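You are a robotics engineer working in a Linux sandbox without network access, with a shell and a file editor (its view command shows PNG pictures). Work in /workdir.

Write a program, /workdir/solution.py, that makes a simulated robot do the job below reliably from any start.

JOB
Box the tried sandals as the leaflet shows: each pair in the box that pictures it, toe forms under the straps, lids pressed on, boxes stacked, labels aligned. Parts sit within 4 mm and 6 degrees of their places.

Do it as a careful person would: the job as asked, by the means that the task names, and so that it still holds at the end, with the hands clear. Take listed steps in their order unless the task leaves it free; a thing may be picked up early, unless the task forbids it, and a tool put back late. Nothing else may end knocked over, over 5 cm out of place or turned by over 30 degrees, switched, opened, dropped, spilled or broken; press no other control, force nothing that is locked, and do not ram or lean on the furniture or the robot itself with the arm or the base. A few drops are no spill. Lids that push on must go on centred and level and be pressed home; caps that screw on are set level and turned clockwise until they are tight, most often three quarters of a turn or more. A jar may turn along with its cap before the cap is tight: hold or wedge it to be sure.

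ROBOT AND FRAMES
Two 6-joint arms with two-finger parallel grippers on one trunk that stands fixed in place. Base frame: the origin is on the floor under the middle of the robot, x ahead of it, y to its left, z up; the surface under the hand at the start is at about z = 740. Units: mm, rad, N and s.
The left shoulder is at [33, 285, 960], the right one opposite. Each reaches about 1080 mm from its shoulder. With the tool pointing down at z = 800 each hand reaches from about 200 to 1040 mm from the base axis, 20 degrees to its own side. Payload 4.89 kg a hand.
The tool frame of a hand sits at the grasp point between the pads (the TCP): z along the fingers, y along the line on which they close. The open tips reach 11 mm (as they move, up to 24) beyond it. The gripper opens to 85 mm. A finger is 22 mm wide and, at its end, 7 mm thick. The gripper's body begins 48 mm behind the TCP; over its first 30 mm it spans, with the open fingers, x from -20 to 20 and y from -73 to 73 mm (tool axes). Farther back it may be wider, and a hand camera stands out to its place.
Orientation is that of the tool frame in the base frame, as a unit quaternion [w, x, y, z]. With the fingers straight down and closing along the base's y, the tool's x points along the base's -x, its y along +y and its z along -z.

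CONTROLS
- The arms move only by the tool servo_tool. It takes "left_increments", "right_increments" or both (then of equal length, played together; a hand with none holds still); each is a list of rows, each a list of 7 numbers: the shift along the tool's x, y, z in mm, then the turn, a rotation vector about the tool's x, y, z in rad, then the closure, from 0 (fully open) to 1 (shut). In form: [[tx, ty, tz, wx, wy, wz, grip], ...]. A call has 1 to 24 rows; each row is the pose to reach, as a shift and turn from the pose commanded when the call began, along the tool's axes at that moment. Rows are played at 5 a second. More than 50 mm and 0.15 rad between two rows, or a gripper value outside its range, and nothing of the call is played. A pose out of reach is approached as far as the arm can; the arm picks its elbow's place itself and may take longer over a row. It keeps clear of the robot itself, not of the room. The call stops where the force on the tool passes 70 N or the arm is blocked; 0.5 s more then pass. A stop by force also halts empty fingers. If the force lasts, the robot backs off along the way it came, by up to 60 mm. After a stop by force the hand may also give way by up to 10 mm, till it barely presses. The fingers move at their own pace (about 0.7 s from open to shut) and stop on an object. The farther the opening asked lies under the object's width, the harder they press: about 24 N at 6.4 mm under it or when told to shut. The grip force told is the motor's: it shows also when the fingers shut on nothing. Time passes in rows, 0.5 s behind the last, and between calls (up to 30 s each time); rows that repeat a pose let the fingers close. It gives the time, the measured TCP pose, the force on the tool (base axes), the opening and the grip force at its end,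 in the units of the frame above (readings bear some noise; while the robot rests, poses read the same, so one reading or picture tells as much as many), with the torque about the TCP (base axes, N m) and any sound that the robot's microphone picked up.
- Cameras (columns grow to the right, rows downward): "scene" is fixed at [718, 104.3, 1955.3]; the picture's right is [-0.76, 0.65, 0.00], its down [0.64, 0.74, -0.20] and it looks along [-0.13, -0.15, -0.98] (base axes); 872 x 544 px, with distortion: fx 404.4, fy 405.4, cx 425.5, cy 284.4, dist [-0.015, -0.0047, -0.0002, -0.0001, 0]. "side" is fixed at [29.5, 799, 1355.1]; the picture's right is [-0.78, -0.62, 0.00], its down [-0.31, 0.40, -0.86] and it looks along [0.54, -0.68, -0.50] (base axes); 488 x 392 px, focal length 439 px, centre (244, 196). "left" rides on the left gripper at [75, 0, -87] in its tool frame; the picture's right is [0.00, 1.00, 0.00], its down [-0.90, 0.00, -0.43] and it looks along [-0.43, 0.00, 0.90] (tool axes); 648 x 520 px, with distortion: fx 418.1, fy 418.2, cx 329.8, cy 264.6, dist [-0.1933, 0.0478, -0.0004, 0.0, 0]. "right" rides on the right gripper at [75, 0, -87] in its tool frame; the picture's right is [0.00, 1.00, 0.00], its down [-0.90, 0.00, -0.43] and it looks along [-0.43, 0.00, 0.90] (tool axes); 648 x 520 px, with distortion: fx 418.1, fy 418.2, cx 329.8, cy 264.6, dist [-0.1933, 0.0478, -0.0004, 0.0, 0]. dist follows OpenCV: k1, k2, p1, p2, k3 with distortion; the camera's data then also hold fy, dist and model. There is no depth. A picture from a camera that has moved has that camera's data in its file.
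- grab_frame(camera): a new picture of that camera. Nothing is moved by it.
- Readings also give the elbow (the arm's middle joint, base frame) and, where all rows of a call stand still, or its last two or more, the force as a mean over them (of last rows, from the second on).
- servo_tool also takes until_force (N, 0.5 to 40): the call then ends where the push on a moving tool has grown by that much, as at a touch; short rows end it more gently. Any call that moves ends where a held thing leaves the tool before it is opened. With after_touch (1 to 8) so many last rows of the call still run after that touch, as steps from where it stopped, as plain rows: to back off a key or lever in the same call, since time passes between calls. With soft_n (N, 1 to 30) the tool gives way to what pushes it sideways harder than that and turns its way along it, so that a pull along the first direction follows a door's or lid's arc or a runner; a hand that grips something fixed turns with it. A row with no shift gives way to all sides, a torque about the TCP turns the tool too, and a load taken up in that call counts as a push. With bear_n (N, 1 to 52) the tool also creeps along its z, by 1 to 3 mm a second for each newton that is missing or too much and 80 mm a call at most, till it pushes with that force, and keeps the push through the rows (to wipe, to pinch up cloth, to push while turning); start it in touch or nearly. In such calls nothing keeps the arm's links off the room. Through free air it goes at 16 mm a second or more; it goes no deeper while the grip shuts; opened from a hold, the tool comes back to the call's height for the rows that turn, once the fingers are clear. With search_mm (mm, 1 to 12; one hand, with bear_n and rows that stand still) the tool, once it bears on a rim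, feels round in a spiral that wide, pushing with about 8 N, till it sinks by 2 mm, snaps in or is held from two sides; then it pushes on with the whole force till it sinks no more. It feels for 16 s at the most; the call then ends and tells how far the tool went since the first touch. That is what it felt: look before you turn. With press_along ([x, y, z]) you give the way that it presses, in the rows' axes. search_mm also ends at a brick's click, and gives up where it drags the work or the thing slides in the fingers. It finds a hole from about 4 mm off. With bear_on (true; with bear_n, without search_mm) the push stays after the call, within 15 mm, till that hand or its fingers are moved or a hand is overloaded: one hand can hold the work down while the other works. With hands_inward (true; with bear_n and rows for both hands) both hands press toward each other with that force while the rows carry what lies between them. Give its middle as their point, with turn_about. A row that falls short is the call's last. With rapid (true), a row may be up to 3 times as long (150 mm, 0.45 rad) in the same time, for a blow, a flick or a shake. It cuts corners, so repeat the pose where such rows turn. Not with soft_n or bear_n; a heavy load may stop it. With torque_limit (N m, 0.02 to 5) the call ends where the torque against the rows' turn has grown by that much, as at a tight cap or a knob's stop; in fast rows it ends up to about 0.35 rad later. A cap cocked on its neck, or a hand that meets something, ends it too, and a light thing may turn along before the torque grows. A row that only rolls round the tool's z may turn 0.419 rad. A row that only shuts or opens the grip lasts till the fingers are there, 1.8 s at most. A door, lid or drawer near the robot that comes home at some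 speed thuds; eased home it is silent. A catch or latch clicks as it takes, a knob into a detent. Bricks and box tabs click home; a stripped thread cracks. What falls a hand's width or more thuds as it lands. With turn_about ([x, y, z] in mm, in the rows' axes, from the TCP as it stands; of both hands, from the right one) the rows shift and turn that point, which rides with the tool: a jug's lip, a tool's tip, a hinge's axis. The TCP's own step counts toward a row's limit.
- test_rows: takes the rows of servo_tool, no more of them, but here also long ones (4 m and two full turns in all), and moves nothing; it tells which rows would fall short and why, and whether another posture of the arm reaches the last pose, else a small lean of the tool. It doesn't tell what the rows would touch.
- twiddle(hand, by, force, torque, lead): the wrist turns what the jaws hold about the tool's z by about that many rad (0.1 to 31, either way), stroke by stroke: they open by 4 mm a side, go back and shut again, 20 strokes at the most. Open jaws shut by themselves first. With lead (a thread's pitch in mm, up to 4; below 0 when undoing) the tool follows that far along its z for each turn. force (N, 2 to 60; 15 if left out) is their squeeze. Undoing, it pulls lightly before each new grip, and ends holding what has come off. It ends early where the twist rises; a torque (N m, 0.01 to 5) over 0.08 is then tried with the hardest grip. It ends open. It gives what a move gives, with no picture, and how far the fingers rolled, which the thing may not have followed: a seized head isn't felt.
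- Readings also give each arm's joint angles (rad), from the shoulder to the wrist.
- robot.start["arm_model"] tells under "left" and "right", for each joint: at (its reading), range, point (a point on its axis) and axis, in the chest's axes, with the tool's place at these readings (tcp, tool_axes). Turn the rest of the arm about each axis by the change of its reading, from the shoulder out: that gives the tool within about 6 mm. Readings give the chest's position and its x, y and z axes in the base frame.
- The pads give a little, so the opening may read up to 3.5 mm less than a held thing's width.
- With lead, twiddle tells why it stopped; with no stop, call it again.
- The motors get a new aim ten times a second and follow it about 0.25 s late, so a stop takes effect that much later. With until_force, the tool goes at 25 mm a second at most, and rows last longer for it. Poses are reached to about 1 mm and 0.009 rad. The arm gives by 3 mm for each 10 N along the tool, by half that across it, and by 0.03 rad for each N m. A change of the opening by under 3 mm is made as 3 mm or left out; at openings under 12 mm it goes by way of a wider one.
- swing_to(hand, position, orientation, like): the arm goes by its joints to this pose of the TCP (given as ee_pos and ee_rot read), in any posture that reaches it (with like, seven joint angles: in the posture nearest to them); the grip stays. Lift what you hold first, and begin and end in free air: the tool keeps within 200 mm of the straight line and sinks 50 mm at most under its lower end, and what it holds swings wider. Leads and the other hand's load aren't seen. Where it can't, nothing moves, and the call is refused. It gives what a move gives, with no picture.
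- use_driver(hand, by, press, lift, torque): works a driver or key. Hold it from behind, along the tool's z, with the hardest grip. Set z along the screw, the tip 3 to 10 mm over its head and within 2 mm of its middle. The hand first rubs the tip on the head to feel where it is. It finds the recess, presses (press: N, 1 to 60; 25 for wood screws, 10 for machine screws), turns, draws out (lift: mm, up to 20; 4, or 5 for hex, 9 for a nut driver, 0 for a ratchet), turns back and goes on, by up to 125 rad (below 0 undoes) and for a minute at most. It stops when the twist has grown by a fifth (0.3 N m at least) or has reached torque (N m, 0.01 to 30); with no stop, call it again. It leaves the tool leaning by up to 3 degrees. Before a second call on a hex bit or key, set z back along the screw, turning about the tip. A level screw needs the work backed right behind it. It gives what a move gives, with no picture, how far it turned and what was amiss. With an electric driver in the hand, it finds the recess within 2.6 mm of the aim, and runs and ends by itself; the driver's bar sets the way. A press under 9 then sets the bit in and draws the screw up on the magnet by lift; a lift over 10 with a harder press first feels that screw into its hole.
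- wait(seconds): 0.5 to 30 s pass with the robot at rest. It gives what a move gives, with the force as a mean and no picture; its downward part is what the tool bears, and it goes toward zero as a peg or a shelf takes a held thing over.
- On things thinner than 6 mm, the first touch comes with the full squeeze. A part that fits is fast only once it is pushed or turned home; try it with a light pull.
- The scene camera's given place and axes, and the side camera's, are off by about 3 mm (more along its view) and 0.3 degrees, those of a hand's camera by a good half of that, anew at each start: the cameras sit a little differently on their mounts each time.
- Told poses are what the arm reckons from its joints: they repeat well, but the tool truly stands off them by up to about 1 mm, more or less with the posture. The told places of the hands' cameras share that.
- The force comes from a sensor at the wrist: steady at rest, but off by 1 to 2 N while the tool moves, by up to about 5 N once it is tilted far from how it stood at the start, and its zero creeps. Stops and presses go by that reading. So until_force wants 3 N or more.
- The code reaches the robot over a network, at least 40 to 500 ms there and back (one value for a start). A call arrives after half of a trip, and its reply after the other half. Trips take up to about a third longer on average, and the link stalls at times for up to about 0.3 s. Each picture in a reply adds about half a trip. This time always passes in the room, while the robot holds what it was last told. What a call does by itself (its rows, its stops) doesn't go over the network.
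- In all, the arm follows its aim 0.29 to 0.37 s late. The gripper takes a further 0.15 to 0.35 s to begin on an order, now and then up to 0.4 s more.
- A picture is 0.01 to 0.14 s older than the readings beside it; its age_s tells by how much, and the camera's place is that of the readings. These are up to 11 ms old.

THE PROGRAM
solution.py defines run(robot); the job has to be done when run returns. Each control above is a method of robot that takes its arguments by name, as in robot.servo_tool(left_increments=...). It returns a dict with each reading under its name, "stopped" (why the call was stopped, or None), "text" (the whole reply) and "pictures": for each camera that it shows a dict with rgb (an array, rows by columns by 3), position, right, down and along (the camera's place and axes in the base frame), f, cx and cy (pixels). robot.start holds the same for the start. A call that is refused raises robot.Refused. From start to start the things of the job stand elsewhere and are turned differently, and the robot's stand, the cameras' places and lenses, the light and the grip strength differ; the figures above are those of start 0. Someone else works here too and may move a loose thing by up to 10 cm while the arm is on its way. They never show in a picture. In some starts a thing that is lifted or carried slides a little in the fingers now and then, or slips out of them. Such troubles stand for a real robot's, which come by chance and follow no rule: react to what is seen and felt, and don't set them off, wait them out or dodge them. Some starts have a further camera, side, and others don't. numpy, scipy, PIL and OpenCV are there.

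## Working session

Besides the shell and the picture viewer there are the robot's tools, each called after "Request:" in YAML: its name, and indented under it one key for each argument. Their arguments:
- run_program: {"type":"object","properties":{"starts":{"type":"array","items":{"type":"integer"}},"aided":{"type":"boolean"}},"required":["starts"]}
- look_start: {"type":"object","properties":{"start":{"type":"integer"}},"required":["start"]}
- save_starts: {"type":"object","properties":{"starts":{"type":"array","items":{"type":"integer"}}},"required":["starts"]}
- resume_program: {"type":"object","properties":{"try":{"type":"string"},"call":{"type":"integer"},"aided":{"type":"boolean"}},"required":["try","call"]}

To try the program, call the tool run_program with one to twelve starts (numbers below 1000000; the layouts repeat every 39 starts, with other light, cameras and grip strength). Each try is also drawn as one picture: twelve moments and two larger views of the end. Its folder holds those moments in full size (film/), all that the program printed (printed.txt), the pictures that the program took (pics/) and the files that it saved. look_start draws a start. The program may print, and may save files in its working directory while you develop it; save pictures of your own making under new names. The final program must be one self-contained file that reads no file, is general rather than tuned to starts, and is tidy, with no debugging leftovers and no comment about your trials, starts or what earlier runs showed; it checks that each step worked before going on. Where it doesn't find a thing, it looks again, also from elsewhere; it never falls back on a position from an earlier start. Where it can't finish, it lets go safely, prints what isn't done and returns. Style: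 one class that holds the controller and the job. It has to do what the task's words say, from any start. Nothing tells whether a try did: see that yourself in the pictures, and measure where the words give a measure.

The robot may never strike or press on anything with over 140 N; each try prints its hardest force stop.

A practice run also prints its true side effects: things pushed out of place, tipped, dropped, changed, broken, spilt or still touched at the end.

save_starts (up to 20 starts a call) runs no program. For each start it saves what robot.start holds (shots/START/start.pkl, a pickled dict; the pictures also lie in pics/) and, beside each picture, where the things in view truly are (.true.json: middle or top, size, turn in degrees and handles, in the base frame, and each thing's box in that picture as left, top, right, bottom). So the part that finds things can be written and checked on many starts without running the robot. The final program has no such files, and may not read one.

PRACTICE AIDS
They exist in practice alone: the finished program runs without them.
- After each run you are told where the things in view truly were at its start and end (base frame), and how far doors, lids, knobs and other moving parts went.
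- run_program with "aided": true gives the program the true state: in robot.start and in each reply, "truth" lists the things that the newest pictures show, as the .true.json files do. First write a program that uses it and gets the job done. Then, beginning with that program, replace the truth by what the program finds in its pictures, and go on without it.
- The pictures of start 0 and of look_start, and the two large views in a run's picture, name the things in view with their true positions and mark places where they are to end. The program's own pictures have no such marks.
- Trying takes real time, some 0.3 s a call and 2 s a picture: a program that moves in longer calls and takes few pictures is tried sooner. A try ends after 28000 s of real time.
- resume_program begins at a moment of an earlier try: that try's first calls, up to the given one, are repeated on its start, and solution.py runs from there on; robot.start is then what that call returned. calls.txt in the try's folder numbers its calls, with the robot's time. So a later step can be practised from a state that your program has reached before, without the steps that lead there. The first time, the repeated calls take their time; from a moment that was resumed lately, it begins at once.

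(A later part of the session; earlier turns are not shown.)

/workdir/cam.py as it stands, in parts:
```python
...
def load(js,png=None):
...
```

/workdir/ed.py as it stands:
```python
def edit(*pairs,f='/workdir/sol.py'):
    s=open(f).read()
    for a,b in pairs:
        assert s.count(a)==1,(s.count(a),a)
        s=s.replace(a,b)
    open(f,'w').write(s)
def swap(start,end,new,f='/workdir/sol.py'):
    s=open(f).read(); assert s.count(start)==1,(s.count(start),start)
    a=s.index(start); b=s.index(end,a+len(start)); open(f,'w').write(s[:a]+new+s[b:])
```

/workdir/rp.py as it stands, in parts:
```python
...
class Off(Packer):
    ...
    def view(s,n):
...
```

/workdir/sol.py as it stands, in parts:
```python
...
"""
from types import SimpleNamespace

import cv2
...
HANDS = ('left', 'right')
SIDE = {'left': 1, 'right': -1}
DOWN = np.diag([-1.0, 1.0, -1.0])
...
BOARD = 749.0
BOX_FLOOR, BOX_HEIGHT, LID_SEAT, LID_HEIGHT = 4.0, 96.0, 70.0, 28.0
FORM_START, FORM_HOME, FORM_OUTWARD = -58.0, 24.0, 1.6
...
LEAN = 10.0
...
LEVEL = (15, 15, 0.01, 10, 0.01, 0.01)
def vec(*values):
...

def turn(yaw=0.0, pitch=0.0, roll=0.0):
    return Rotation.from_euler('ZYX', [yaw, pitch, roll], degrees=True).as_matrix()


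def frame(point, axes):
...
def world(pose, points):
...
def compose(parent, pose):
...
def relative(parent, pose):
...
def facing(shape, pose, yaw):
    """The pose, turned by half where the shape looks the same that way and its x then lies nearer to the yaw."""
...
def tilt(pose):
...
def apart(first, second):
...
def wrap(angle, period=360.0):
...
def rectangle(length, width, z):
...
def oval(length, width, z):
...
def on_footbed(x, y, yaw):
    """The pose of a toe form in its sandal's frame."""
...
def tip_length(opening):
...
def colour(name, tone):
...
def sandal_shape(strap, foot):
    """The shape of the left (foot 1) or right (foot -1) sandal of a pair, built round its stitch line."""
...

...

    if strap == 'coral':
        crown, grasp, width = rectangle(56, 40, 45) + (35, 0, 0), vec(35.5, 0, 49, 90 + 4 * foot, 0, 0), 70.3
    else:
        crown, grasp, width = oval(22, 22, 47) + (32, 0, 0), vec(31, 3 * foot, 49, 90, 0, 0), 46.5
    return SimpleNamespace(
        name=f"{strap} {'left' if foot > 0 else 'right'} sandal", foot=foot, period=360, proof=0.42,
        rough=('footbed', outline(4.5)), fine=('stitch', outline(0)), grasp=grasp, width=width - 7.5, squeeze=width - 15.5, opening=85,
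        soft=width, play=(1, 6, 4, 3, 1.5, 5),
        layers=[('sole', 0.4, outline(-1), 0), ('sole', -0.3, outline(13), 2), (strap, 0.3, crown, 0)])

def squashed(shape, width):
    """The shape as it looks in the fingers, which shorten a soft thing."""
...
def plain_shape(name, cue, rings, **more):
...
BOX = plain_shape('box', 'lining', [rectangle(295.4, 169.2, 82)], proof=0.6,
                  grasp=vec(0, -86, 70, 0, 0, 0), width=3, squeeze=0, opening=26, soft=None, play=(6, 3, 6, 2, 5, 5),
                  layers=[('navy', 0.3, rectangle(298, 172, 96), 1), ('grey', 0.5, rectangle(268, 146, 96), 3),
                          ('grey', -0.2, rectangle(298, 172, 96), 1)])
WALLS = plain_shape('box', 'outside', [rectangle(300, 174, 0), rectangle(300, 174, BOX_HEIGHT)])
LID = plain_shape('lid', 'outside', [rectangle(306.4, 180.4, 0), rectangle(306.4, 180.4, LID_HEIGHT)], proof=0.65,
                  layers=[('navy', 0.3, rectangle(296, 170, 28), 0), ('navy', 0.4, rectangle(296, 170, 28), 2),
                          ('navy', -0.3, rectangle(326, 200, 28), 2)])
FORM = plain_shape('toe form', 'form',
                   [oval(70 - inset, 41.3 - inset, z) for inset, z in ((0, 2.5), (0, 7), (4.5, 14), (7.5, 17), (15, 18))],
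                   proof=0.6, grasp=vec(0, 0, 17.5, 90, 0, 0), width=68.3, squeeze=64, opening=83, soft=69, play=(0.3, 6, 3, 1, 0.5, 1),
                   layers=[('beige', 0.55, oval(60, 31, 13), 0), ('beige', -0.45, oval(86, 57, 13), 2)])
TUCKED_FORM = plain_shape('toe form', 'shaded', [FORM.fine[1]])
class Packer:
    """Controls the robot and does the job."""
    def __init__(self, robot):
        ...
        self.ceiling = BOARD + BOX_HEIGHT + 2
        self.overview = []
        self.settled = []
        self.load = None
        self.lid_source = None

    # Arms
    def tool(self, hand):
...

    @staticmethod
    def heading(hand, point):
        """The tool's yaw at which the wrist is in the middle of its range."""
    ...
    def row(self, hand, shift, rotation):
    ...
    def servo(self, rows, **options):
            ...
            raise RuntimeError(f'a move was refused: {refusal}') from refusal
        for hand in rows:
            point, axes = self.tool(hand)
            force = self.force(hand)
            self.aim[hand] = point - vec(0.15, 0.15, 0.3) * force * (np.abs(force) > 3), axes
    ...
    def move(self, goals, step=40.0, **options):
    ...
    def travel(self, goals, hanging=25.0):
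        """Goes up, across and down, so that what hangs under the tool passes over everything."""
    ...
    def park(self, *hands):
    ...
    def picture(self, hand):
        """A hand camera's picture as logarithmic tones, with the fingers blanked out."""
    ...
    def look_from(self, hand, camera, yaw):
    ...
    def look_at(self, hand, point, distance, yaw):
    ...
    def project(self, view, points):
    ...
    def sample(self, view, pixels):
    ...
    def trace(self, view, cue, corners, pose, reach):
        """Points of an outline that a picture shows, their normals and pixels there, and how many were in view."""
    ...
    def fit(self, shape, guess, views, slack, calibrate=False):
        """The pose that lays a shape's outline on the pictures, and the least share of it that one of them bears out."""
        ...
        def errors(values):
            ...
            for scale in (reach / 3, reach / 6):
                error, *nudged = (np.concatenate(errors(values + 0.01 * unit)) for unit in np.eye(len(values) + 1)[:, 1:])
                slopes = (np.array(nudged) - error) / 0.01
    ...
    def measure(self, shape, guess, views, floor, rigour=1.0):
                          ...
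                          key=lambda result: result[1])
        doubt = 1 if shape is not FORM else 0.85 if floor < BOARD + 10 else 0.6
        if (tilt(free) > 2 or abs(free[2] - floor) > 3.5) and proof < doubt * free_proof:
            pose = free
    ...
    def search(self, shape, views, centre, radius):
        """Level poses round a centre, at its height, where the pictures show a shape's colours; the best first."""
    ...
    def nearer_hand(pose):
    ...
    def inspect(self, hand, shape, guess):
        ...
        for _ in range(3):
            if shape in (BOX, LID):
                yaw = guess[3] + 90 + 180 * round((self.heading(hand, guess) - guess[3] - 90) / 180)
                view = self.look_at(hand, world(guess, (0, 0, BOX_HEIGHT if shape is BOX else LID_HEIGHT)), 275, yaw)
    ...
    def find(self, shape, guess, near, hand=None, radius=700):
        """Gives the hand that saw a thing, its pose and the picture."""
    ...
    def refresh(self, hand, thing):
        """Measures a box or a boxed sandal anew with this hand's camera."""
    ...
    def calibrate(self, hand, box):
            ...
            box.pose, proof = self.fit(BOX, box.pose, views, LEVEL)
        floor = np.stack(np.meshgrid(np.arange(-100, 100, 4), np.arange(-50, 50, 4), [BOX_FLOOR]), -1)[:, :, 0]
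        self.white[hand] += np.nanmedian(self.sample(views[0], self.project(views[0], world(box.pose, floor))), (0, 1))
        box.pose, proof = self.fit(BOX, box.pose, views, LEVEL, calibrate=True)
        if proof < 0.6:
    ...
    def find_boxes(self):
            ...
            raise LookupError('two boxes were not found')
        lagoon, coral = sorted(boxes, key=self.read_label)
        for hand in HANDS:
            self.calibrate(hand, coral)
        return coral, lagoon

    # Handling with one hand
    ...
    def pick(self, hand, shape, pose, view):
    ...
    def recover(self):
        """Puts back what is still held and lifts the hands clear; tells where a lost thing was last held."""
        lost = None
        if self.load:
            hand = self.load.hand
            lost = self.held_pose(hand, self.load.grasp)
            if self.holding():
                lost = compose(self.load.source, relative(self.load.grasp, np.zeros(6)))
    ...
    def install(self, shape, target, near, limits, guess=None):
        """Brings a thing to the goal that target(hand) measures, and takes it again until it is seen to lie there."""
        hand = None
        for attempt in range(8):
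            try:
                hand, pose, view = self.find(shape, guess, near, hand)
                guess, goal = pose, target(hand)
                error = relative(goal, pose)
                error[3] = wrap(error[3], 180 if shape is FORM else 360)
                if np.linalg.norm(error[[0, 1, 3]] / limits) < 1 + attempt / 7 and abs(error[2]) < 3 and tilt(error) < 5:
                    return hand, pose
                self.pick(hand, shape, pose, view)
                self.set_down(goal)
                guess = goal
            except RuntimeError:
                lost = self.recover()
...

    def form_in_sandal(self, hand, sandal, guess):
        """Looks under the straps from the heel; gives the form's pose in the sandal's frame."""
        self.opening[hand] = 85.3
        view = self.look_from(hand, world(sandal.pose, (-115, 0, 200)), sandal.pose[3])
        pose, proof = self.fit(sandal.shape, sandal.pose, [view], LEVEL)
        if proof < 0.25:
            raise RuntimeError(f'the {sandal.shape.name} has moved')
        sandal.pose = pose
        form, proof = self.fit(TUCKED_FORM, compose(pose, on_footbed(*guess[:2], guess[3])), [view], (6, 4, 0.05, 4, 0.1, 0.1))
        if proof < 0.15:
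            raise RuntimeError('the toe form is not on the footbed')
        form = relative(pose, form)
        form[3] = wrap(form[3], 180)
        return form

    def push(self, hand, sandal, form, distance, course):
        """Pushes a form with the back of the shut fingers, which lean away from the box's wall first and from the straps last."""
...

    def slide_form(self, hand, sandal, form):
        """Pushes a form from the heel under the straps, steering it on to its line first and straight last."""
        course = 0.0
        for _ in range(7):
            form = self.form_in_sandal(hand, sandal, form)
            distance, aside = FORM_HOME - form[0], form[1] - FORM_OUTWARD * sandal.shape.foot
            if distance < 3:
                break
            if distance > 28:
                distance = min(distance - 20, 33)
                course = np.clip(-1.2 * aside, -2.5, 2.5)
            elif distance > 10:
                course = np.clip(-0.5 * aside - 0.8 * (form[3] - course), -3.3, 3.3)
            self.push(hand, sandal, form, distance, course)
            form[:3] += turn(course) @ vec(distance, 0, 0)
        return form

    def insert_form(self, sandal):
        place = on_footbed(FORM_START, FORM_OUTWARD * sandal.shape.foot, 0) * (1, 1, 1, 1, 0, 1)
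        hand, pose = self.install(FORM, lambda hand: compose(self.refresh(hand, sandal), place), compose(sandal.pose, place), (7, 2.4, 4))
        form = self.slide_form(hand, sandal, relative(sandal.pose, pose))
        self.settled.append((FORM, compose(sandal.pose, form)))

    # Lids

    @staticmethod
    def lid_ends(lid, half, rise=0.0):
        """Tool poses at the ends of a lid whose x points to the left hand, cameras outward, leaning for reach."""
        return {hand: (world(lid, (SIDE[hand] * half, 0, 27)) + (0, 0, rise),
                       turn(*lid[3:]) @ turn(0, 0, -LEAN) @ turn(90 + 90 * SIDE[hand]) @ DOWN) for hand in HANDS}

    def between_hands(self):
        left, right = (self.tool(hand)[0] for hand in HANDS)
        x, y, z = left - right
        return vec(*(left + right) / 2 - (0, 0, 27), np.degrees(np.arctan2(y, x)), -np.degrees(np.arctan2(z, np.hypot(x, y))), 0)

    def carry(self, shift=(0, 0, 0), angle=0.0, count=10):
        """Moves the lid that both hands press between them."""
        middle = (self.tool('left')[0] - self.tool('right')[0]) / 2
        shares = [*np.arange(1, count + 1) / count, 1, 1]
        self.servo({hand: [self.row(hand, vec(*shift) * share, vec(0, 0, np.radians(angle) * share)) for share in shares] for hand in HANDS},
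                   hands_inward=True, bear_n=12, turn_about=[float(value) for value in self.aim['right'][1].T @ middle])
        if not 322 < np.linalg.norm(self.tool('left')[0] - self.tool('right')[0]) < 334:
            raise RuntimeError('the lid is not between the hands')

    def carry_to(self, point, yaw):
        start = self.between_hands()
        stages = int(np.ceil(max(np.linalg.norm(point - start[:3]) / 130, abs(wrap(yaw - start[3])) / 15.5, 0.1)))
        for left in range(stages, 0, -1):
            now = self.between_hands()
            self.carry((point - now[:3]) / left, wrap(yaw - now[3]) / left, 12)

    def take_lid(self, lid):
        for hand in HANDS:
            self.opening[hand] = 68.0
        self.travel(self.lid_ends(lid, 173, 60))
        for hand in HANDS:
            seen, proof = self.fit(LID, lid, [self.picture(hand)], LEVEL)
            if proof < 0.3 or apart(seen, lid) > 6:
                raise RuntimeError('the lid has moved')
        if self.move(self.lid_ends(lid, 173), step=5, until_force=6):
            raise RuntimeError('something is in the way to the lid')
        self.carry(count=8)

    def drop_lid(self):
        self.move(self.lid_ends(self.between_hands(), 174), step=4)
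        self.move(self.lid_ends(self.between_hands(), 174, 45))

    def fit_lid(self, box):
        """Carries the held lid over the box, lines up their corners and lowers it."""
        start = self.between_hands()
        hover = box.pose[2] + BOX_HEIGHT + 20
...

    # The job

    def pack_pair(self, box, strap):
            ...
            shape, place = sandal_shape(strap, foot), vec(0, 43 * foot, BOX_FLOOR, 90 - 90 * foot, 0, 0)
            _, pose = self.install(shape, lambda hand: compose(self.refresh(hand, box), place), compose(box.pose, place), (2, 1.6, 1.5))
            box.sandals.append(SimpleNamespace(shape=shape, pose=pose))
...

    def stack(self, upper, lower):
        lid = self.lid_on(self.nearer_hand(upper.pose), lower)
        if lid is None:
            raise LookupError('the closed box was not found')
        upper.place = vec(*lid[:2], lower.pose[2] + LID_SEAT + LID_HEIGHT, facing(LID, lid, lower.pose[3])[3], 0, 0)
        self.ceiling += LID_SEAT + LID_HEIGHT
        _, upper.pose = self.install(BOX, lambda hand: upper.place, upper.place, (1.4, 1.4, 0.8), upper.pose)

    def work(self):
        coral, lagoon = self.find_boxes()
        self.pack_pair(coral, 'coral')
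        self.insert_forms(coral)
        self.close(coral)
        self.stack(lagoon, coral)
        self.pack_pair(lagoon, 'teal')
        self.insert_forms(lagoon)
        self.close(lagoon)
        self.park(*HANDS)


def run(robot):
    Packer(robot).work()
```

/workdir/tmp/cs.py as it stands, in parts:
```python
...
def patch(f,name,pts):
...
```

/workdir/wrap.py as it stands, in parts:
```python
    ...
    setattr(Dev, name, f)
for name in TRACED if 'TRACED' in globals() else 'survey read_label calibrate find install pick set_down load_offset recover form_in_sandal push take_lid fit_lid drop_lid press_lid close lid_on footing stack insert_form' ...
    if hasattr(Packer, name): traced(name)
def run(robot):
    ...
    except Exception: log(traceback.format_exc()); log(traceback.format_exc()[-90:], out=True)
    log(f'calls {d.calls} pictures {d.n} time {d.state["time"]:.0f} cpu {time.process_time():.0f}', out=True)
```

View /workdir/tmp/m.png

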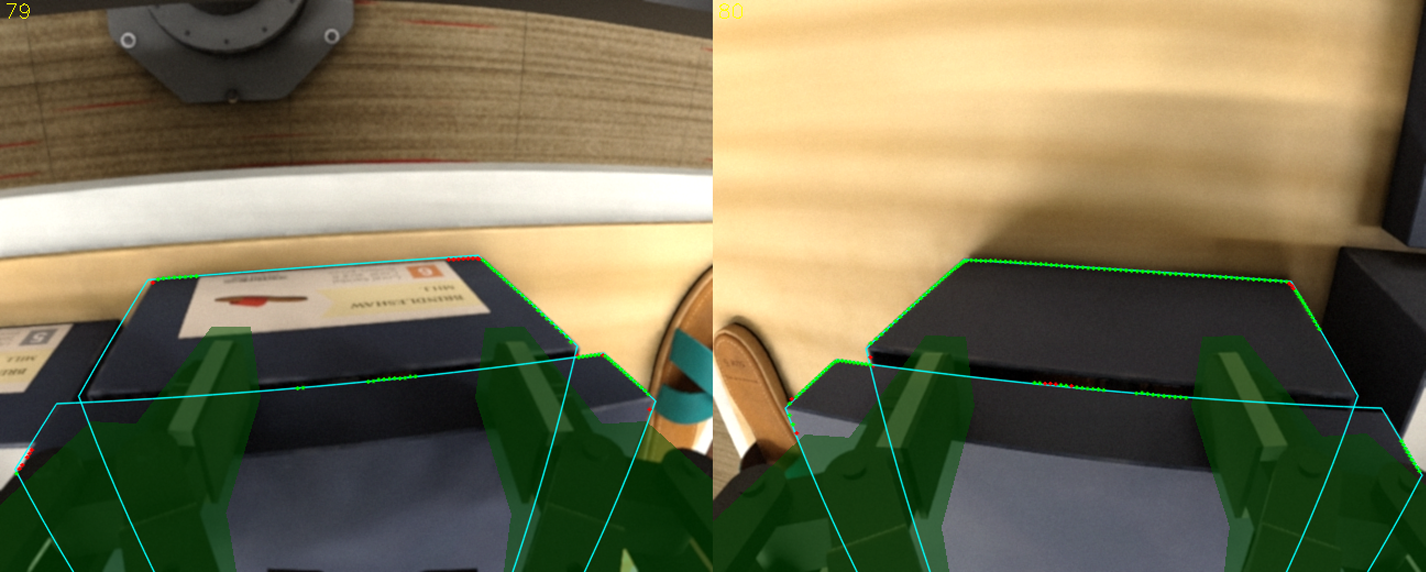

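```bash
cd /workdir && cat > tmp/v.py <<'EOF'
from rp import *
import re,glob
S=[]
for run in ('033_start7','034_start7','034_start33'):
    L=open(f'runs/{run}/log.txt').read().splitlines()
    for i,l in enumerate(L):
        m=re.search(r'fit lid \[(\d+), (\d+)\] g \[([^]]*)\]',l)
        if m and 'fit box' in L[i+1]: S.append((run,int(m[1]),int(m[2]),vec(*map(float,m[3].split())),vec(*map(float,re.search(r' g \[([^]]*)\]',L[i+1])[1].split()))))
for dl,dw in ((0,0),(0,.6),(0,1.2),(0,1.8),(.8,1.2),(1.6,1.2)):
    W=plain_shape('box','outside',[rectangle(300-dl,174-dw,0),rectangle(300-dl,174-dw,96)]); Ld=plain_shape('lid','outside',[rectangle(306.4-dl,180.4-dw,0),rectangle(306.4-dl,180.4-dw,28)])
    out=[]
    for run,a,b,gl,gb in S:
        o=Off(run); vs=[o.view(a),o.view(b)]
        def rms(sh,p):
            e=np.concatenate([((o.project(v,world(p,pt))-s)*n).sum(1) for v in vs for pt,n,s,_ in [o.trace(v,*sh.fine,p,3)]]); return np.mean(np.minimum(np.abs(e),1.5))
        l,ql=o.fit(Ld,gl,vs,(0.7,5,3,2,1,2)); w,qw=o.fit(W,gb,vs,(3,3,.5,1,.1,.1))
        tl=min((t for t in vs[1].truth if 'lid' in t['name']),key=lambda t:np.linalg.norm(t['centre']-l[:3])); tb=min((t for t in vs[1].truth if 'sandal box' in t['name']),key=lambda t:np.linalg.norm(t['centre']-w[:3]-(0,0,48)))
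        out.append((rms(Ld,l),rms(W,w),*((world(l,(0,0,14))-tl['centre'])-(world(w,(0,0,48))-tb['centre']))[:2],(w-tb['centre'][1])[1],ql,qw))
    out=np.array(out); print(dl,dw,'res lid %.2f walls %.2f'%tuple(out[:,:2].mean(0)),'rel y',out[:,3],'walls y',out[[0,4,8,-1],4],'qmin',out[:,5:].min(0).round(2).tolist())
EOF
python - < tmp/v.py
```

```text
0 0 res lid 0.49 walls 0.68 rel y [ 0.1  0.2  0.7  0.8 -0.2  0.5  0.1  0.8 -0.4 -1.  -1.   1.3  1.   0.6] walls y [ 0.2  0.3  1.1 -1.2] qmin [0.25, 0.22]
0 0.6 res lid 0.49 walls 0.61 rel y [ 0.6  0.8  1.2  1.4  0.4  1.1  0.7  1.4 -0.3 -0.9 -0.9  1.3  1.1  0.7] walls y [-0.1 -0.   0.8 -1. ] qmin [0.29, 0.26]
0 1.2 res lid 0.46 walls 0.56 rel y [ 1.1  1.3  1.8  1.9  0.9  1.6  1.3  1.9 -0.5 -1.1 -1.1  1.   1.   0.4] walls y [-0.3 -0.2  0.7 -0.7] qmin [0.3, 0.28]
0 1.8 res lid 0.49 walls 0.57 rel y [ 1.6  1.8  2.3  2.4  1.4  2.2  1.9  2.4 -0.6 -1.2 -1.2  0.9  0.7  0.3] walls y [-0.5 -0.4  0.5 -0.4] qmin [0.3, 0.28]
0.8 1.2 res lid 0.48 walls 0.59 rel y [ 1.7  1.7  2.5  2.2  1.6  2.3  2.1  2.6 -0.6 -1.2 -1.2  1.1  0.8  0.4] walls y [-0.3 -0.4  0.5 -0.3] qmin [0.26, 0.22]
1.6 1.2 res lid 0.44 walls 0.58 rel y [ 1.6  1.6  2.4  1.9  1.7  2.5  2.8  2.9 -0.5 -1.1 -1.1  1.5  1.3  0.8] walls y [ 0.2  0.   0.2 -0. ] qmin [0.26, 0.21]
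```

```bash
cd /workdir && cat > tmp/v.py <<'EOF'
from rp import *
import re
run='034_start7'; L=open(f'runs/{run}/log.txt').read().splitlines(); S=[]
for i,l in enumerate(L):
    m=re.search(r'fit teal (left|right) sandal \[(\d+)\] g \[([^]]*)\]',l)
    if m and 'load_offset' in L[i-1]: S.append((m[1],int(m[2])))
for soft in (38.4,40,42,44,46.5):
    out=[]
    for f,n in S:
        o=Off(run); v=o.view(n); sh=sandal_shape('teal',1 if f=='left' else -1); sh.soft=soft
        p,a=o.tool(v.hand); t=min((t for t in v.truth if 'teal' in t['name']),key=lambda t:np.linalg.norm(t['centre']-p))
        g=vec(*t['centre'][:2],t['centre'][2]-25,t['yaw'],0,0)
        q,pr=o.fit(squashed(sh,o.state[v.hand+'_width']),g,[v],sh.play); e=relative(g,q); e[[1,3,5]]*=sh.foot; out.append((*e,pr*10))
    out=np.array(out); print(soft,out.mean(0),out.std(0))
EOF
python - < tmp/v.py
```

```text
38.4 [ -0.7  -5.7 -13.2   0.9  -0.   -4.2   3.9] [0.4 6.7 2.6 0.7 1.4 7.7 1. ]
40 [-0.4 -3.9 -9.   0.5 -0.  -3.8  4.8] [0.4 5.  1.2 0.8 0.7 5.9 0.9]
42 [ 0.  -2.  -3.3  0.3  0.3 -2.1  7. ] [0.5 2.3 0.4 0.5 0.6 3.  0.2]
44 [0.2 0.4 2.3 0.2 0.3 0.3 7.3] [0.5 1.1 0.2 0.3 0.6 0.6 0. ]
46.5 [0.4 3.  8.8 0.  0.3 2.6 6.9] [0.5 4.7 0.5 0.3 0.6 4.  0.1]
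```

```bash
cd /workdir && cp sol.py tmp/sol_034.py && cat > tmp/e.py <<'EOF'
from ed import *
edit(('''        crown, grasp, width = rectangle(56, 40, 45) + (35, 0, 0), vec(35.5, 0, 49, 90 + 4 * foot, 0, 0), 70.3
    else:
        crown, grasp, width = oval(22, 22, 47) + (32, 0, 0), vec(31, 3 * foot, 49, 90, 0, 0), 46.5
''','''        crown, grasp = rectangle(56, 40, 45) + (35, 0, 0), vec(35.5, 0, 49, 90 + 4 * foot, 0, 0)
        soft, width = 70.3, 62.8
    else:
        crown, grasp = oval(22, 22, 47) + (32, 0, 0), vec(31, 3 * foot, 49, 90 - 1.2 * foot, 0, 0)
        soft, width = 43.2, 38.4
'''),
('''grasp=grasp, width=width - 7.5, squeeze=width - 15.5, opening=85,
        soft=width, play''','''grasp=grasp, width=width, squeeze=width - 8, opening=85,
        soft=soft, play'''),
("FORM = plain_shape('toe form', 'form',","CLOSED = SimpleNamespace(**{**vars(LID), 'name': 'closed box', 'proof': 0.45})\nFORM = plain_shape('toe form', 'form',"),
("        self.lid_source = None\n","        self.lid_route = []\n        self.lid_fast = False\n"),
("""        for hand in rows:
            point, axes = self.tool(hand)
            force""","""        for sound in re.findall(r'\\b(snap|pop)\\b', self.state['text']):
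            self.lid_fast = sound == 'snap'
        for hand in rows:
            point, axes = self.tool(hand)
            force"""),
("from types import SimpleNamespace\n","import re\nfrom types import SimpleNamespace\n"),
("        doubt = 1 if shape is not FORM else 0.85 if floor < BOARD + 10 else 0.6\n",
 "        doubt = 0.6 if shape is FORM and floor > BOARD + 10 else 0.85 if shape in (FORM, CLOSED) else 1\n"),
("            if shape in (BOX, LID):\n","            if shape in (BOX, LID, CLOSED):\n"),
("""        lost = None
        if self.load:
""","""        lost = None
        if self.lid_route:
            self.return_lid()
        if self.load:
"""),
("""        hand = None
        for attempt in range(8):
            try:
                hand, pose, view = self.find(shape, guess, near, hand)
                guess, goal = pose, target(hand)
                error = relative(goal, pose)
                error[3] = wrap(error[3], 180 if shape is FORM else 360)
                if np.linalg.norm(error[[0, 1, 3]] / limits) < 1 + attempt / 7 and abs(error[2]) < 3 and tilt(error) < 5:
                    return hand, pose
                self.pick(hand, shape, pose, view)
                self.set_down(goal)
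                guess = goal
""","""        hand, allowance = None, np.zeros(6)
        for attempt in range(8):
            try:
                hand, pose, view = self.find(shape, guess, near, hand)
                guess, goal = pose, target(hand)
                error = relative(goal, pose)
                error[3] = wrap(error[3], 180 if shape is FORM else 360)
                miss = np.linalg.norm(error[[0, 1, 3]] / limits)
                if miss < 1 + attempt / 7 and abs(error[2]) < 3 and tilt(error) < 5:
                    return hand, pose
                allowance -= error * (0.5, 0.5, 0, 0.5, 0, 0) * (miss < 2.5)
                self.pick(hand, shape, pose, view)
                self.set_down(compose(goal, allowance))
                guess = goal
"""),
("(2, 1.6, 1.5))","(1.8, 1.8, 2.2))"))

swap("    def between_hands(self):","    # The job",'''    def between_hands(self):
        """The pose of a lid held between the hands."""
        (left, left_axes), (right, right_axes) = (self.tool(hand) for hand in HANDS)
        along = unit(left - right)
        across = unit(np.cross(along, left_axes[:, 2] + right_axes[:, 2]))
        axes = np.column_stack([along, across, np.cross(along, across)]) @ turn(0, 0, LEAN)
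        return frame((left + right) / 2 - 27 * axes[:, 2], axes)

    def holding_lid(self):
        return 322 < np.linalg.norm(self.tool('left')[0] - self.tool('right')[0]) < 334

    def carry(self, shift=(0, 0, 0), rotation=(0, 0, 0), count=10):
        """Moves the lid that both hands press between them."""
        middle = (self.tool('left')[0] - self.tool('right')[0]) / 2
        shares = [*np.arange(1, count + 1) / count, 1, 1]
        self.servo({hand: [self.row(hand, vec(*shift) * share, vec(*rotation) * share) for share in shares] for hand in HANDS},
                   hands_inward=True, bear_n=12, turn_about=[float(value) for value in self.aim['right'][1].T @ middle])
        if not self.holding_lid():
            raise RuntimeError('the lid is not between the hands')

    def carry_to(self, goal):
        start = self.between_hands()
        stages = int(np.ceil(max(np.linalg.norm(goal[:3] - start[:3]) / 130, abs(wrap(goal[3] - start[3])) / 15.5, 0.1)))
        for left in range(stages, 0, -1):
            now = self.between_hands()
            rotation = Rotation.from_matrix(turn(*goal[3:]) @ turn(*now[3:]).T).as_rotvec()
            self.carry((goal[:3] - now[:3]) / left, rotation / left, 12)

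    def take_lid(self, lid):
        for hand in HANDS:
            self.opening[hand] = 68.0
        self.travel(self.lid_ends(lid, 173, 60))
        for hand in HANDS:
            seen, proof = self.fit(LID, lid, [self.picture(hand)], LEVEL)
            if lid[2] < BOARD + 10 and (proof < 0.3 or apart(seen, lid) > 6):
                raise RuntimeError('the lid has moved')
        if self.move(self.lid_ends(lid, 173), step=5, until_force=6):
            raise RuntimeError('something is in the way to the lid')
        self.carry(count=8)

    def drop_lid(self):
        self.lid_route = []
        self.move(self.lid_ends(self.between_hands(), 175), step=4)
        self.move(self.lid_ends(self.between_hands(), 175, 45))

    def return_lid(self):
        """Carries the lid back along its route, if the hands still have it, and lets go."""
        try:
            while self.lid_route and self.holding_lid():
                self.carry_to(self.lid_route.pop())
        finally:
            self.drop_lid()

    @staticmethod
    def route(lid, box):
        """Poses of a lid from the board to above a box; it is turned where both arms reach."""
        hover = box[2] + BOX_HEIGHT + 20
        yaw = lid[3] + wrap(box[3] - lid[3] - 45, 180) + 45
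        return [vec(*place, 0, 0) for place in (
            (*lid[:2], BOARD + 1, lid[3]), (*lid[:2], BOARD + 45, lid[3]), (lid[0], lid[1] / 2, hover, lid[3]),
            (box[0] - 30, box[1], hover, lid[3]), (box[0] - 30, box[1], hover, yaw), (*box[:2], hover - 8, yaw))]

    def fit_lid(self, box, route, offset):
        """Carries a lid over the box, lines up their corners and lowers it."""
        self.lid_route = route[:1]
        self.take_lid(route[0] - (0, 0, 1, 0, 0, 0))
        for pose in route[1:]:
            self.carry_to(pose)
            self.lid_route.append(pose)
        for _ in range(5):
            views = [self.picture(hand) for hand in HANDS]
            lid, lid_proof = self.fit(LID, self.between_hands(), views, (0.7, 5, 3, 2, 1, 2))
            walls, walls_proof = self.fit(WALLS, box.pose, views, (3, 3, 0.5, 1, 0.1, 0.1))
            if min(lid_proof, walls_proof) < 0.12:
                raise RuntimeError('the lid and the box are not seen where they should be')
            shift, angle = walls[:2] + offset - lid[:2], wrap(walls[3] - lid[3], 180)
            if np.linalg.norm(shift) + 2.7 * abs(angle) < 0.8:
                break
            self.carry((*shift, 0), (0, 0, np.radians(angle)), 3)
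        self.carry((0, 0, box.pose[2] + LID_SEAT - 2 - lid[2]), count=16)
        self.drop_lid()

    def lid_on(self, hand, box):
        """The pose of the lid that was set on a box, be it seated or caught on the rim; None if there is none."""
        seat = facing(LID, box.pose + (0, 0, LID_SEAT, 0, 0, 0), 180)
        view = self.look_at(hand, world(seat, (0, 0, LID_HEIGHT)), 275, box.pose[3] - 90 * SIDE[hand])
        if not np.nanmean(colour('navy', self.patch(view, seat, 130, 70, LID_HEIGHT))) > 0.7:
            return None
        seated, seated_proof = self.fit(LID, seat, [view], (4, 4, 1.5, 2, 0.3, 0.3))
        perches = (26, 0, 0), (13, 5, 0), (13, -5, 0), (13, 0, 8), (13, 0, -8)
        caught, caught_proof = max((self.fit(LID, compose(seat, vec(0, 0, rise, 0, pitch, roll)), [view], (2, 2, 5, 2, 3, 3))
                                    for rise, pitch, roll in perches), key=lambda result: result[1])
        return seated if seated_proof > 0.85 * caught_proof else caught

    def press_lid(self, hand, lid, force):
        self.opening[hand] = 0
        top = world(lid, (0, 0, LID_HEIGHT + tip_length(0)))
        axes = turn(self.heading(hand, top)) @ DOWN
        self.travel({hand: (top + (0, 0, 12), axes)})
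        self.move({hand: (top - (0, 0, 4), axes)}, step=3, until_force=4)
        self.servo({hand: [self.row(hand, np.zeros(3), np.zeros(3))] * 10}, bear_n=force)
        self.servo({hand: [self.row(hand, vec(0, 0, rise), np.zeros(3)) for rise in range(3, 40, 3)]})

    def close(self, box):
        """Sets a lid on a box and presses it until it is heard to snap and seen to sit; gives its pose."""
        hand, lid, route, offset, presses = self.nearer_hand(box.pose), None, [], np.zeros(2), 0
        for _ in range(12):
            try:
                if lid is None:
                    source = facing(LID, self.find(LID, None, box.pose)[1], 90)
                    route, presses, self.lid_fast = self.route(source, self.refresh(hand, box)), 0, False
                    self.fit_lid(box, route, offset)
                elif lid[2] > box.pose[2] + LID_SEAT + 3.5 or tilt(lid) > 1.5:
                    slope = turn(*lid[3:])[:2, 2]
                    offset -= 1.2 * slope / max(np.linalg.norm(slope), 0.06)
                    self.take_lid(lid)
                    self.lid_route = list(route)
                    self.return_lid()
                elif presses > 2 or presses and self.lid_fast:
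                    self.settled.append((LID, lid))
                    return lid
                else:
                    self.press_lid(hand, lid, 52 if presses else 20)
                    presses += 1
            except RuntimeError:
                self.recover()
            lid = self.lid_on(hand, box)
        raise RuntimeError('the lid could not be put on')

    def square_up(self, top, bottom):
        """Nudges the upper box with the side of the shut fingers until its lid is right above the lower one."""
        hand, box = self.nearer_hand(bottom), SimpleNamespace(shape=CLOSED, pose=top)
        for _ in range(5):
            error = relative(box.pose, bottom)[:2]
            axis = np.argmax(np.abs(error))
            if np.linalg.norm(error) < 1.5:
                return
            way = np.sign(error[axis]) * turn(box.pose[3])[:, axis]
            touch = box.pose[:3] + (0, 0, 14 + tip_length(0)) - way * (np.ptp(LID.fine[1][:, axis]) / 2 + 11)
            axes = turn(np.degrees(np.arctan2(way[1], way[0])) + 180 * (way[0] + way[1] * SIDE[hand] < 0)) @ DOWN
            self.opening[hand] = 0
            self.travel({hand: (touch - 10 * way + (0, 0, 30), axes)})
            self.move({hand: (touch - 10 * way, axes)}, step=5, until_force=5)
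            self.move({hand: (touch + (abs(error[axis]) + 0.3) * way, axes)}, step=2)
            self.move({hand: (touch - 10 * way, axes)}, step=5)
            self.refresh(hand, box)
        raise RuntimeError('the boxes could not be squared up')

''')
edit(("def turn(yaw","def unit(vector):\n    return vector / np.linalg.norm(vector)\n\n\ndef turn(yaw"),
("errors(values + 0.01 * unit)) for unit in np.eye","errors(values + 0.01 * nudge)) for nudge in np.eye"),
("""    @staticmethod
    def evidence(""",'''    def patch(self, view, pose, half_length, half_width, z):
        """The tones that a picture shows on a level rectangle in a thing's frame."""
        x, y = np.meshgrid(np.arange(-half_length, half_length, 4), np.arange(-half_width, half_width, 4))
        return self.sample(view, self.project(view, world(pose, np.dstack([x, y, 0 * x + z]))))

    @staticmethod
    def evidence('''),
("""        floor = np.stack(np.meshgrid(np.arange(-100, 100, 4), np.arange(-50, 50, 4), [BOX_FLOOR]), -1)[:, :, 0]
        self.white[hand] += np.nanmedian(self.sample(views[0], self.project(views[0], world(box.pose, floor))), (0, 1))
""","""        self.white[hand] += np.nanmedian(self.patch(views[0], box.pose, 100, 50, BOX_FLOOR), (0, 1))
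"""))
s=open('sol.py').read(); a=s.index("    def stack(self, upper, lower):")
open('sol.py','w').write(s[:a]+'''    def stack(self, upper, lower):
        closed = SimpleNamespace(shape=CLOSED, pose=facing(LID, lower.lid, lower.pose[3]))
        place = self.refresh(self.nearer_hand(upper.pose), closed) * (1, 1, 0, 1, 0, 0)
        place[2] = BOARD + LID_SEAT + LID_HEIGHT
        self.ceiling += LID_SEAT + LID_HEIGHT
        _, upper.pose = self.install(BOX, lambda hand: place, place, (1.6, 1.6, 1), upper.pose)

    def work(self):
        coral, lagoon = self.find_boxes()
        self.pack_pair(coral, 'coral')
        self.insert_forms(coral)
        coral.lid = self.close(coral)
        self.stack(lagoon, coral)
        self.pack_pair(lagoon, 'teal')
        self.insert_forms(lagoon)
        lagoon.lid = self.close(lagoon)
        self.square_up(lagoon.lid, coral.lid)
        self.park(*HANDS)


def run(robot):
    Packer(robot).work()
''')
edit(("lid_on footing stack","lid_on return_lid square_up stack"),f='wrap.py')
EOF
python - < tmp/e.py && python -c "import sol" && grep -n "def insert_form" -B2 -A7 sol.py | head -20
```

```text
753-        return form
754-
755:    def insert_form(self, sandal):
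756-        place = on_footbed(FORM_START, FORM_OUTWARD * sandal.shape.foot, 0) * (1, 1, 1, 1, 0, 1)
757-        hand, pose = self.install(FORM, lambda hand: compose(self.refresh(hand, sandal), place), compose(sandal.pose, place), (7, 2.4, 4))
758-        form = self.slide_form(hand, sandal, relative(sandal.pose, pose))
759-        self.settled.append((FORM, compose(sandal.pose, form)))
760-
761-    # Lids
762-
--
924-            box.sandals.append(SimpleNamespace(shape=shape, pose=pose))
925-
926:    def insert_forms(self, box):
927-        for sandal in box.sandals:
928-            self.insert_form(sandal)
929-
930-    def stack(self, upper, lower):
931-        closed = SimpleNamespace(shape=CLOSED, pose=facing(LID, lower.lid, lower.pose[3]))
932-        place = self.refresh(self.nearer_hand(upper.pose), closed) * (1, 1, 0, 1, 0, 0)
```

```bash
cd /workdir && cat > tmp/e.py <<'EOF'
from ed import *
swap("    def form_in_sandal(self, hand, sandal, guess):","    def push(self",'''    def form_in_sandal(self, hand, sandal, guess):
        """Looks under the straps from the heel; gives the form's pose in the sandal's frame, or None."""
        self.opening[hand] = 85.3
        for camera in ((-115, 0, 200), (-95, 0, 215)):
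            view = self.look_from(hand, world(sandal.pose, camera), sandal.pose[3])
            pose, proof = self.fit(sandal.shape, sandal.pose, [view], LEVEL)
            sandal.pose = pose if proof > 0.25 else self.refresh(hand, sandal)
            expected = compose(sandal.pose, on_footbed(*guess[:2], guess[3]))
            form, proof = self.fit(TUCKED_FORM, expected, [view], (6, 4, 0.05, 4, 0.1, 0.1))
            if proof > 0.15:
                return facing(FORM, relative(sandal.pose, form), 0)
        return None

''')
swap("    def slide_form(self, hand, sandal, form):","    # Lids",'''    def slide_form(self, hand, sandal, form):
        """Pushes a form under the straps, steering it on to its line first and straight last; None if it is lost from sight."""
        course = 0.0
        for _ in range(8):
            form = self.form_in_sandal(hand, sandal, form)
            if form is None or form[0] > FORM_HOME - 3:
                return form
            distance, aside = FORM_HOME - form[0], form[1] - FORM_OUTWARD * sandal.shape.foot
            if distance > 28:
                distance = min(distance - 20, 33)
                course = np.clip(-1.2 * aside, -2.5, 2.5)
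            elif distance > 10:
                course = np.clip(-0.5 * aside - 0.8 * (form[3] - course), -3.3, 3.3)
            try:
                self.push(hand, sandal, form, distance, course)
                form[:3] += turn(course) @ vec(distance, 0, 0)
            except RuntimeError:
                self.recover()
        raise RuntimeError('the toe form does not go under the straps')

    def insert_form(self, sandal):
        start = on_footbed(FORM_START, FORM_OUTWARD * sandal.shape.foot, 0) * (1, 1, 1, 1, 0, 1)
        for _ in range(3):
            near = compose(sandal.pose, start)
            hand, pose = self.install(FORM, lambda hand: compose(self.refresh(hand, sandal), start), near, (7, 2.4, 4))
            form = self.slide_form(hand, sandal, facing(FORM, relative(sandal.pose, pose), 0))
            if form is not None:
                self.settled.append((FORM, compose(sandal.pose, form)))
                if apart(form, vec(FORM_HOME, start[1])) > 4:
                    print(f'The toe form in the {sandal.shape.name} is over 4 mm off its place.')
                return
        raise RuntimeError('the toe form is not seen on the footbed')

''')
edit(("axes = turn(np.degrees(np.arctan2(way[1], way[0])) + 180 * (way[0] + way[1] * SIDE[hand] < 0)) @ DOWN",
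      "axes = turn(wrap(box.pose[3] + 90 * axis, 180)) @ DOWN"),
("        lagoon, coral = sorted(boxes, key=self.read_label)\n        for hand in HANDS:\n            self.calibrate(hand, coral)\n        return coral, lagoon\n",
 "        self.lagoon, self.coral = sorted(boxes, key=self.read_label)\n        for hand in HANDS:\n            self.calibrate(hand, self.coral)\n"),
("        self.overview = []\n        self.settled = []\n","        self.coral = self.lagoon = None\n        self.overview = []\n        self.settled = []\n"),
("""and seen to sit; gives its pose.\"\"\"""","""and seen to sit.\"\"\""""),
("""                    self.settled.append((LID, lid))
                    return lid
""","""                    box.lid = lid
                    self.settled.append((LID, lid))
                    return
"""))
swap("    def work(self):","def run(robot):",'''    def work(self):
        steps = {
            'finding the boxes': self.find_boxes,
            'boxing the coral pair': lambda: self.pack_pair(self.coral, 'coral'),
            'its toe forms': lambda: self.insert_forms(self.coral),
            'the first lid': lambda: self.close(self.coral),
            'stacking the boxes': lambda: self.stack(self.lagoon, self.coral),
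            'boxing the teal pair': lambda: self.pack_pair(self.lagoon, 'teal'),
            "the teal pair's toe forms": lambda: self.insert_forms(self.lagoon),
            'the second lid': lambda: self.close(self.lagoon),
            'squaring up the stack': lambda: self.square_up(self.lagoon.lid, self.coral.lid),
        }
        try:
            for name, step in list(steps.items()):
                step()
                del steps[name]
        except (RuntimeError, LookupError) as problem:
            print(f"Stopped: {problem}. Not done: {', '.join(steps)}.")
        try:
            self.recover()
            self.park(*HANDS)
        except RuntimeError as problem:
            print(f'The hands may not be clear: {problem}.')


''')
edit(("""if d.__class__""","") if 0 else ("    log(f'calls {d.calls}","    log(f'calls {d.calls}"),f='wrap.py')
EOF
python - < tmp/e.py && python -c "import sol" && cat sol.py wrap.py > solution.py; python - <<'EOF'
import json,glob
for s in range(39):
    for f in glob.glob(f'/workdir/shots/{s}/**/*scene*.true.json',recursive=True):
        d=json.load(open(f)); d=d if isinstance(d,list) else d.get('things',d)
        print(s,[ (t.get('centre') or t.get('middle'))[:2] for t in d if 'coral sandal box' in t['name']],end='; ')
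EOF
```

```text
0 [[490.0, 103.0]]; 1 [[390.0, 3.0]]; 2 [[440.0, 53.0]]; 3 [[440.0, 153.0]]; 4 [[540.0, 203.0]]; 5 [[490.0, 3.0]]; 6 [[390.0, 103.0]]; 7 [[540.0, 103.0]]; 8 [[440.0, 153.0]]; 9 [[540.0, 53.0]]; 10 [[540.0, 3.0]]; 11 [[390.0, 53.0]]; 12 [[390.0, 103.0]]; 13 [[440.0, 153.0]]; 14 [[490.0, 53.0]]; 15 [[490.0, 3.0]]; 16 [[490.0, 53.0]]; 17 [[540.0, 203.0]]; 18 [[440.0, 103.0]]; 19 [[390.0, 53.0]]; 20 [[440.0, 103.0]]; 21 [[540.0, 103.0]]; 22 [[390.0, 203.0]]; 23 [[490.0, 153.0]]; 24 [[440.0, 103.0]]; 25 [[390.0, 3.0]]; 26 [[490.0, 203.0]]; 27 [[540.0, 153.0]]; 28 [[540.0, 53.0]]; 29 [[490.0, 103.0]]; 30 [[490.0, 53.0]]; 31 [[490.0, 53.0]]; 32 [[390.0, 203.0]]; 33 [[440.0, 103.0]]; 34 [[540.0, 153.0]]; 35 [[490.0, 203.0]]; 36 [[440.0, 103.0]]; 37 [[490.0, 53.0]]; 38 [[590.0, 153.0]]; 
```

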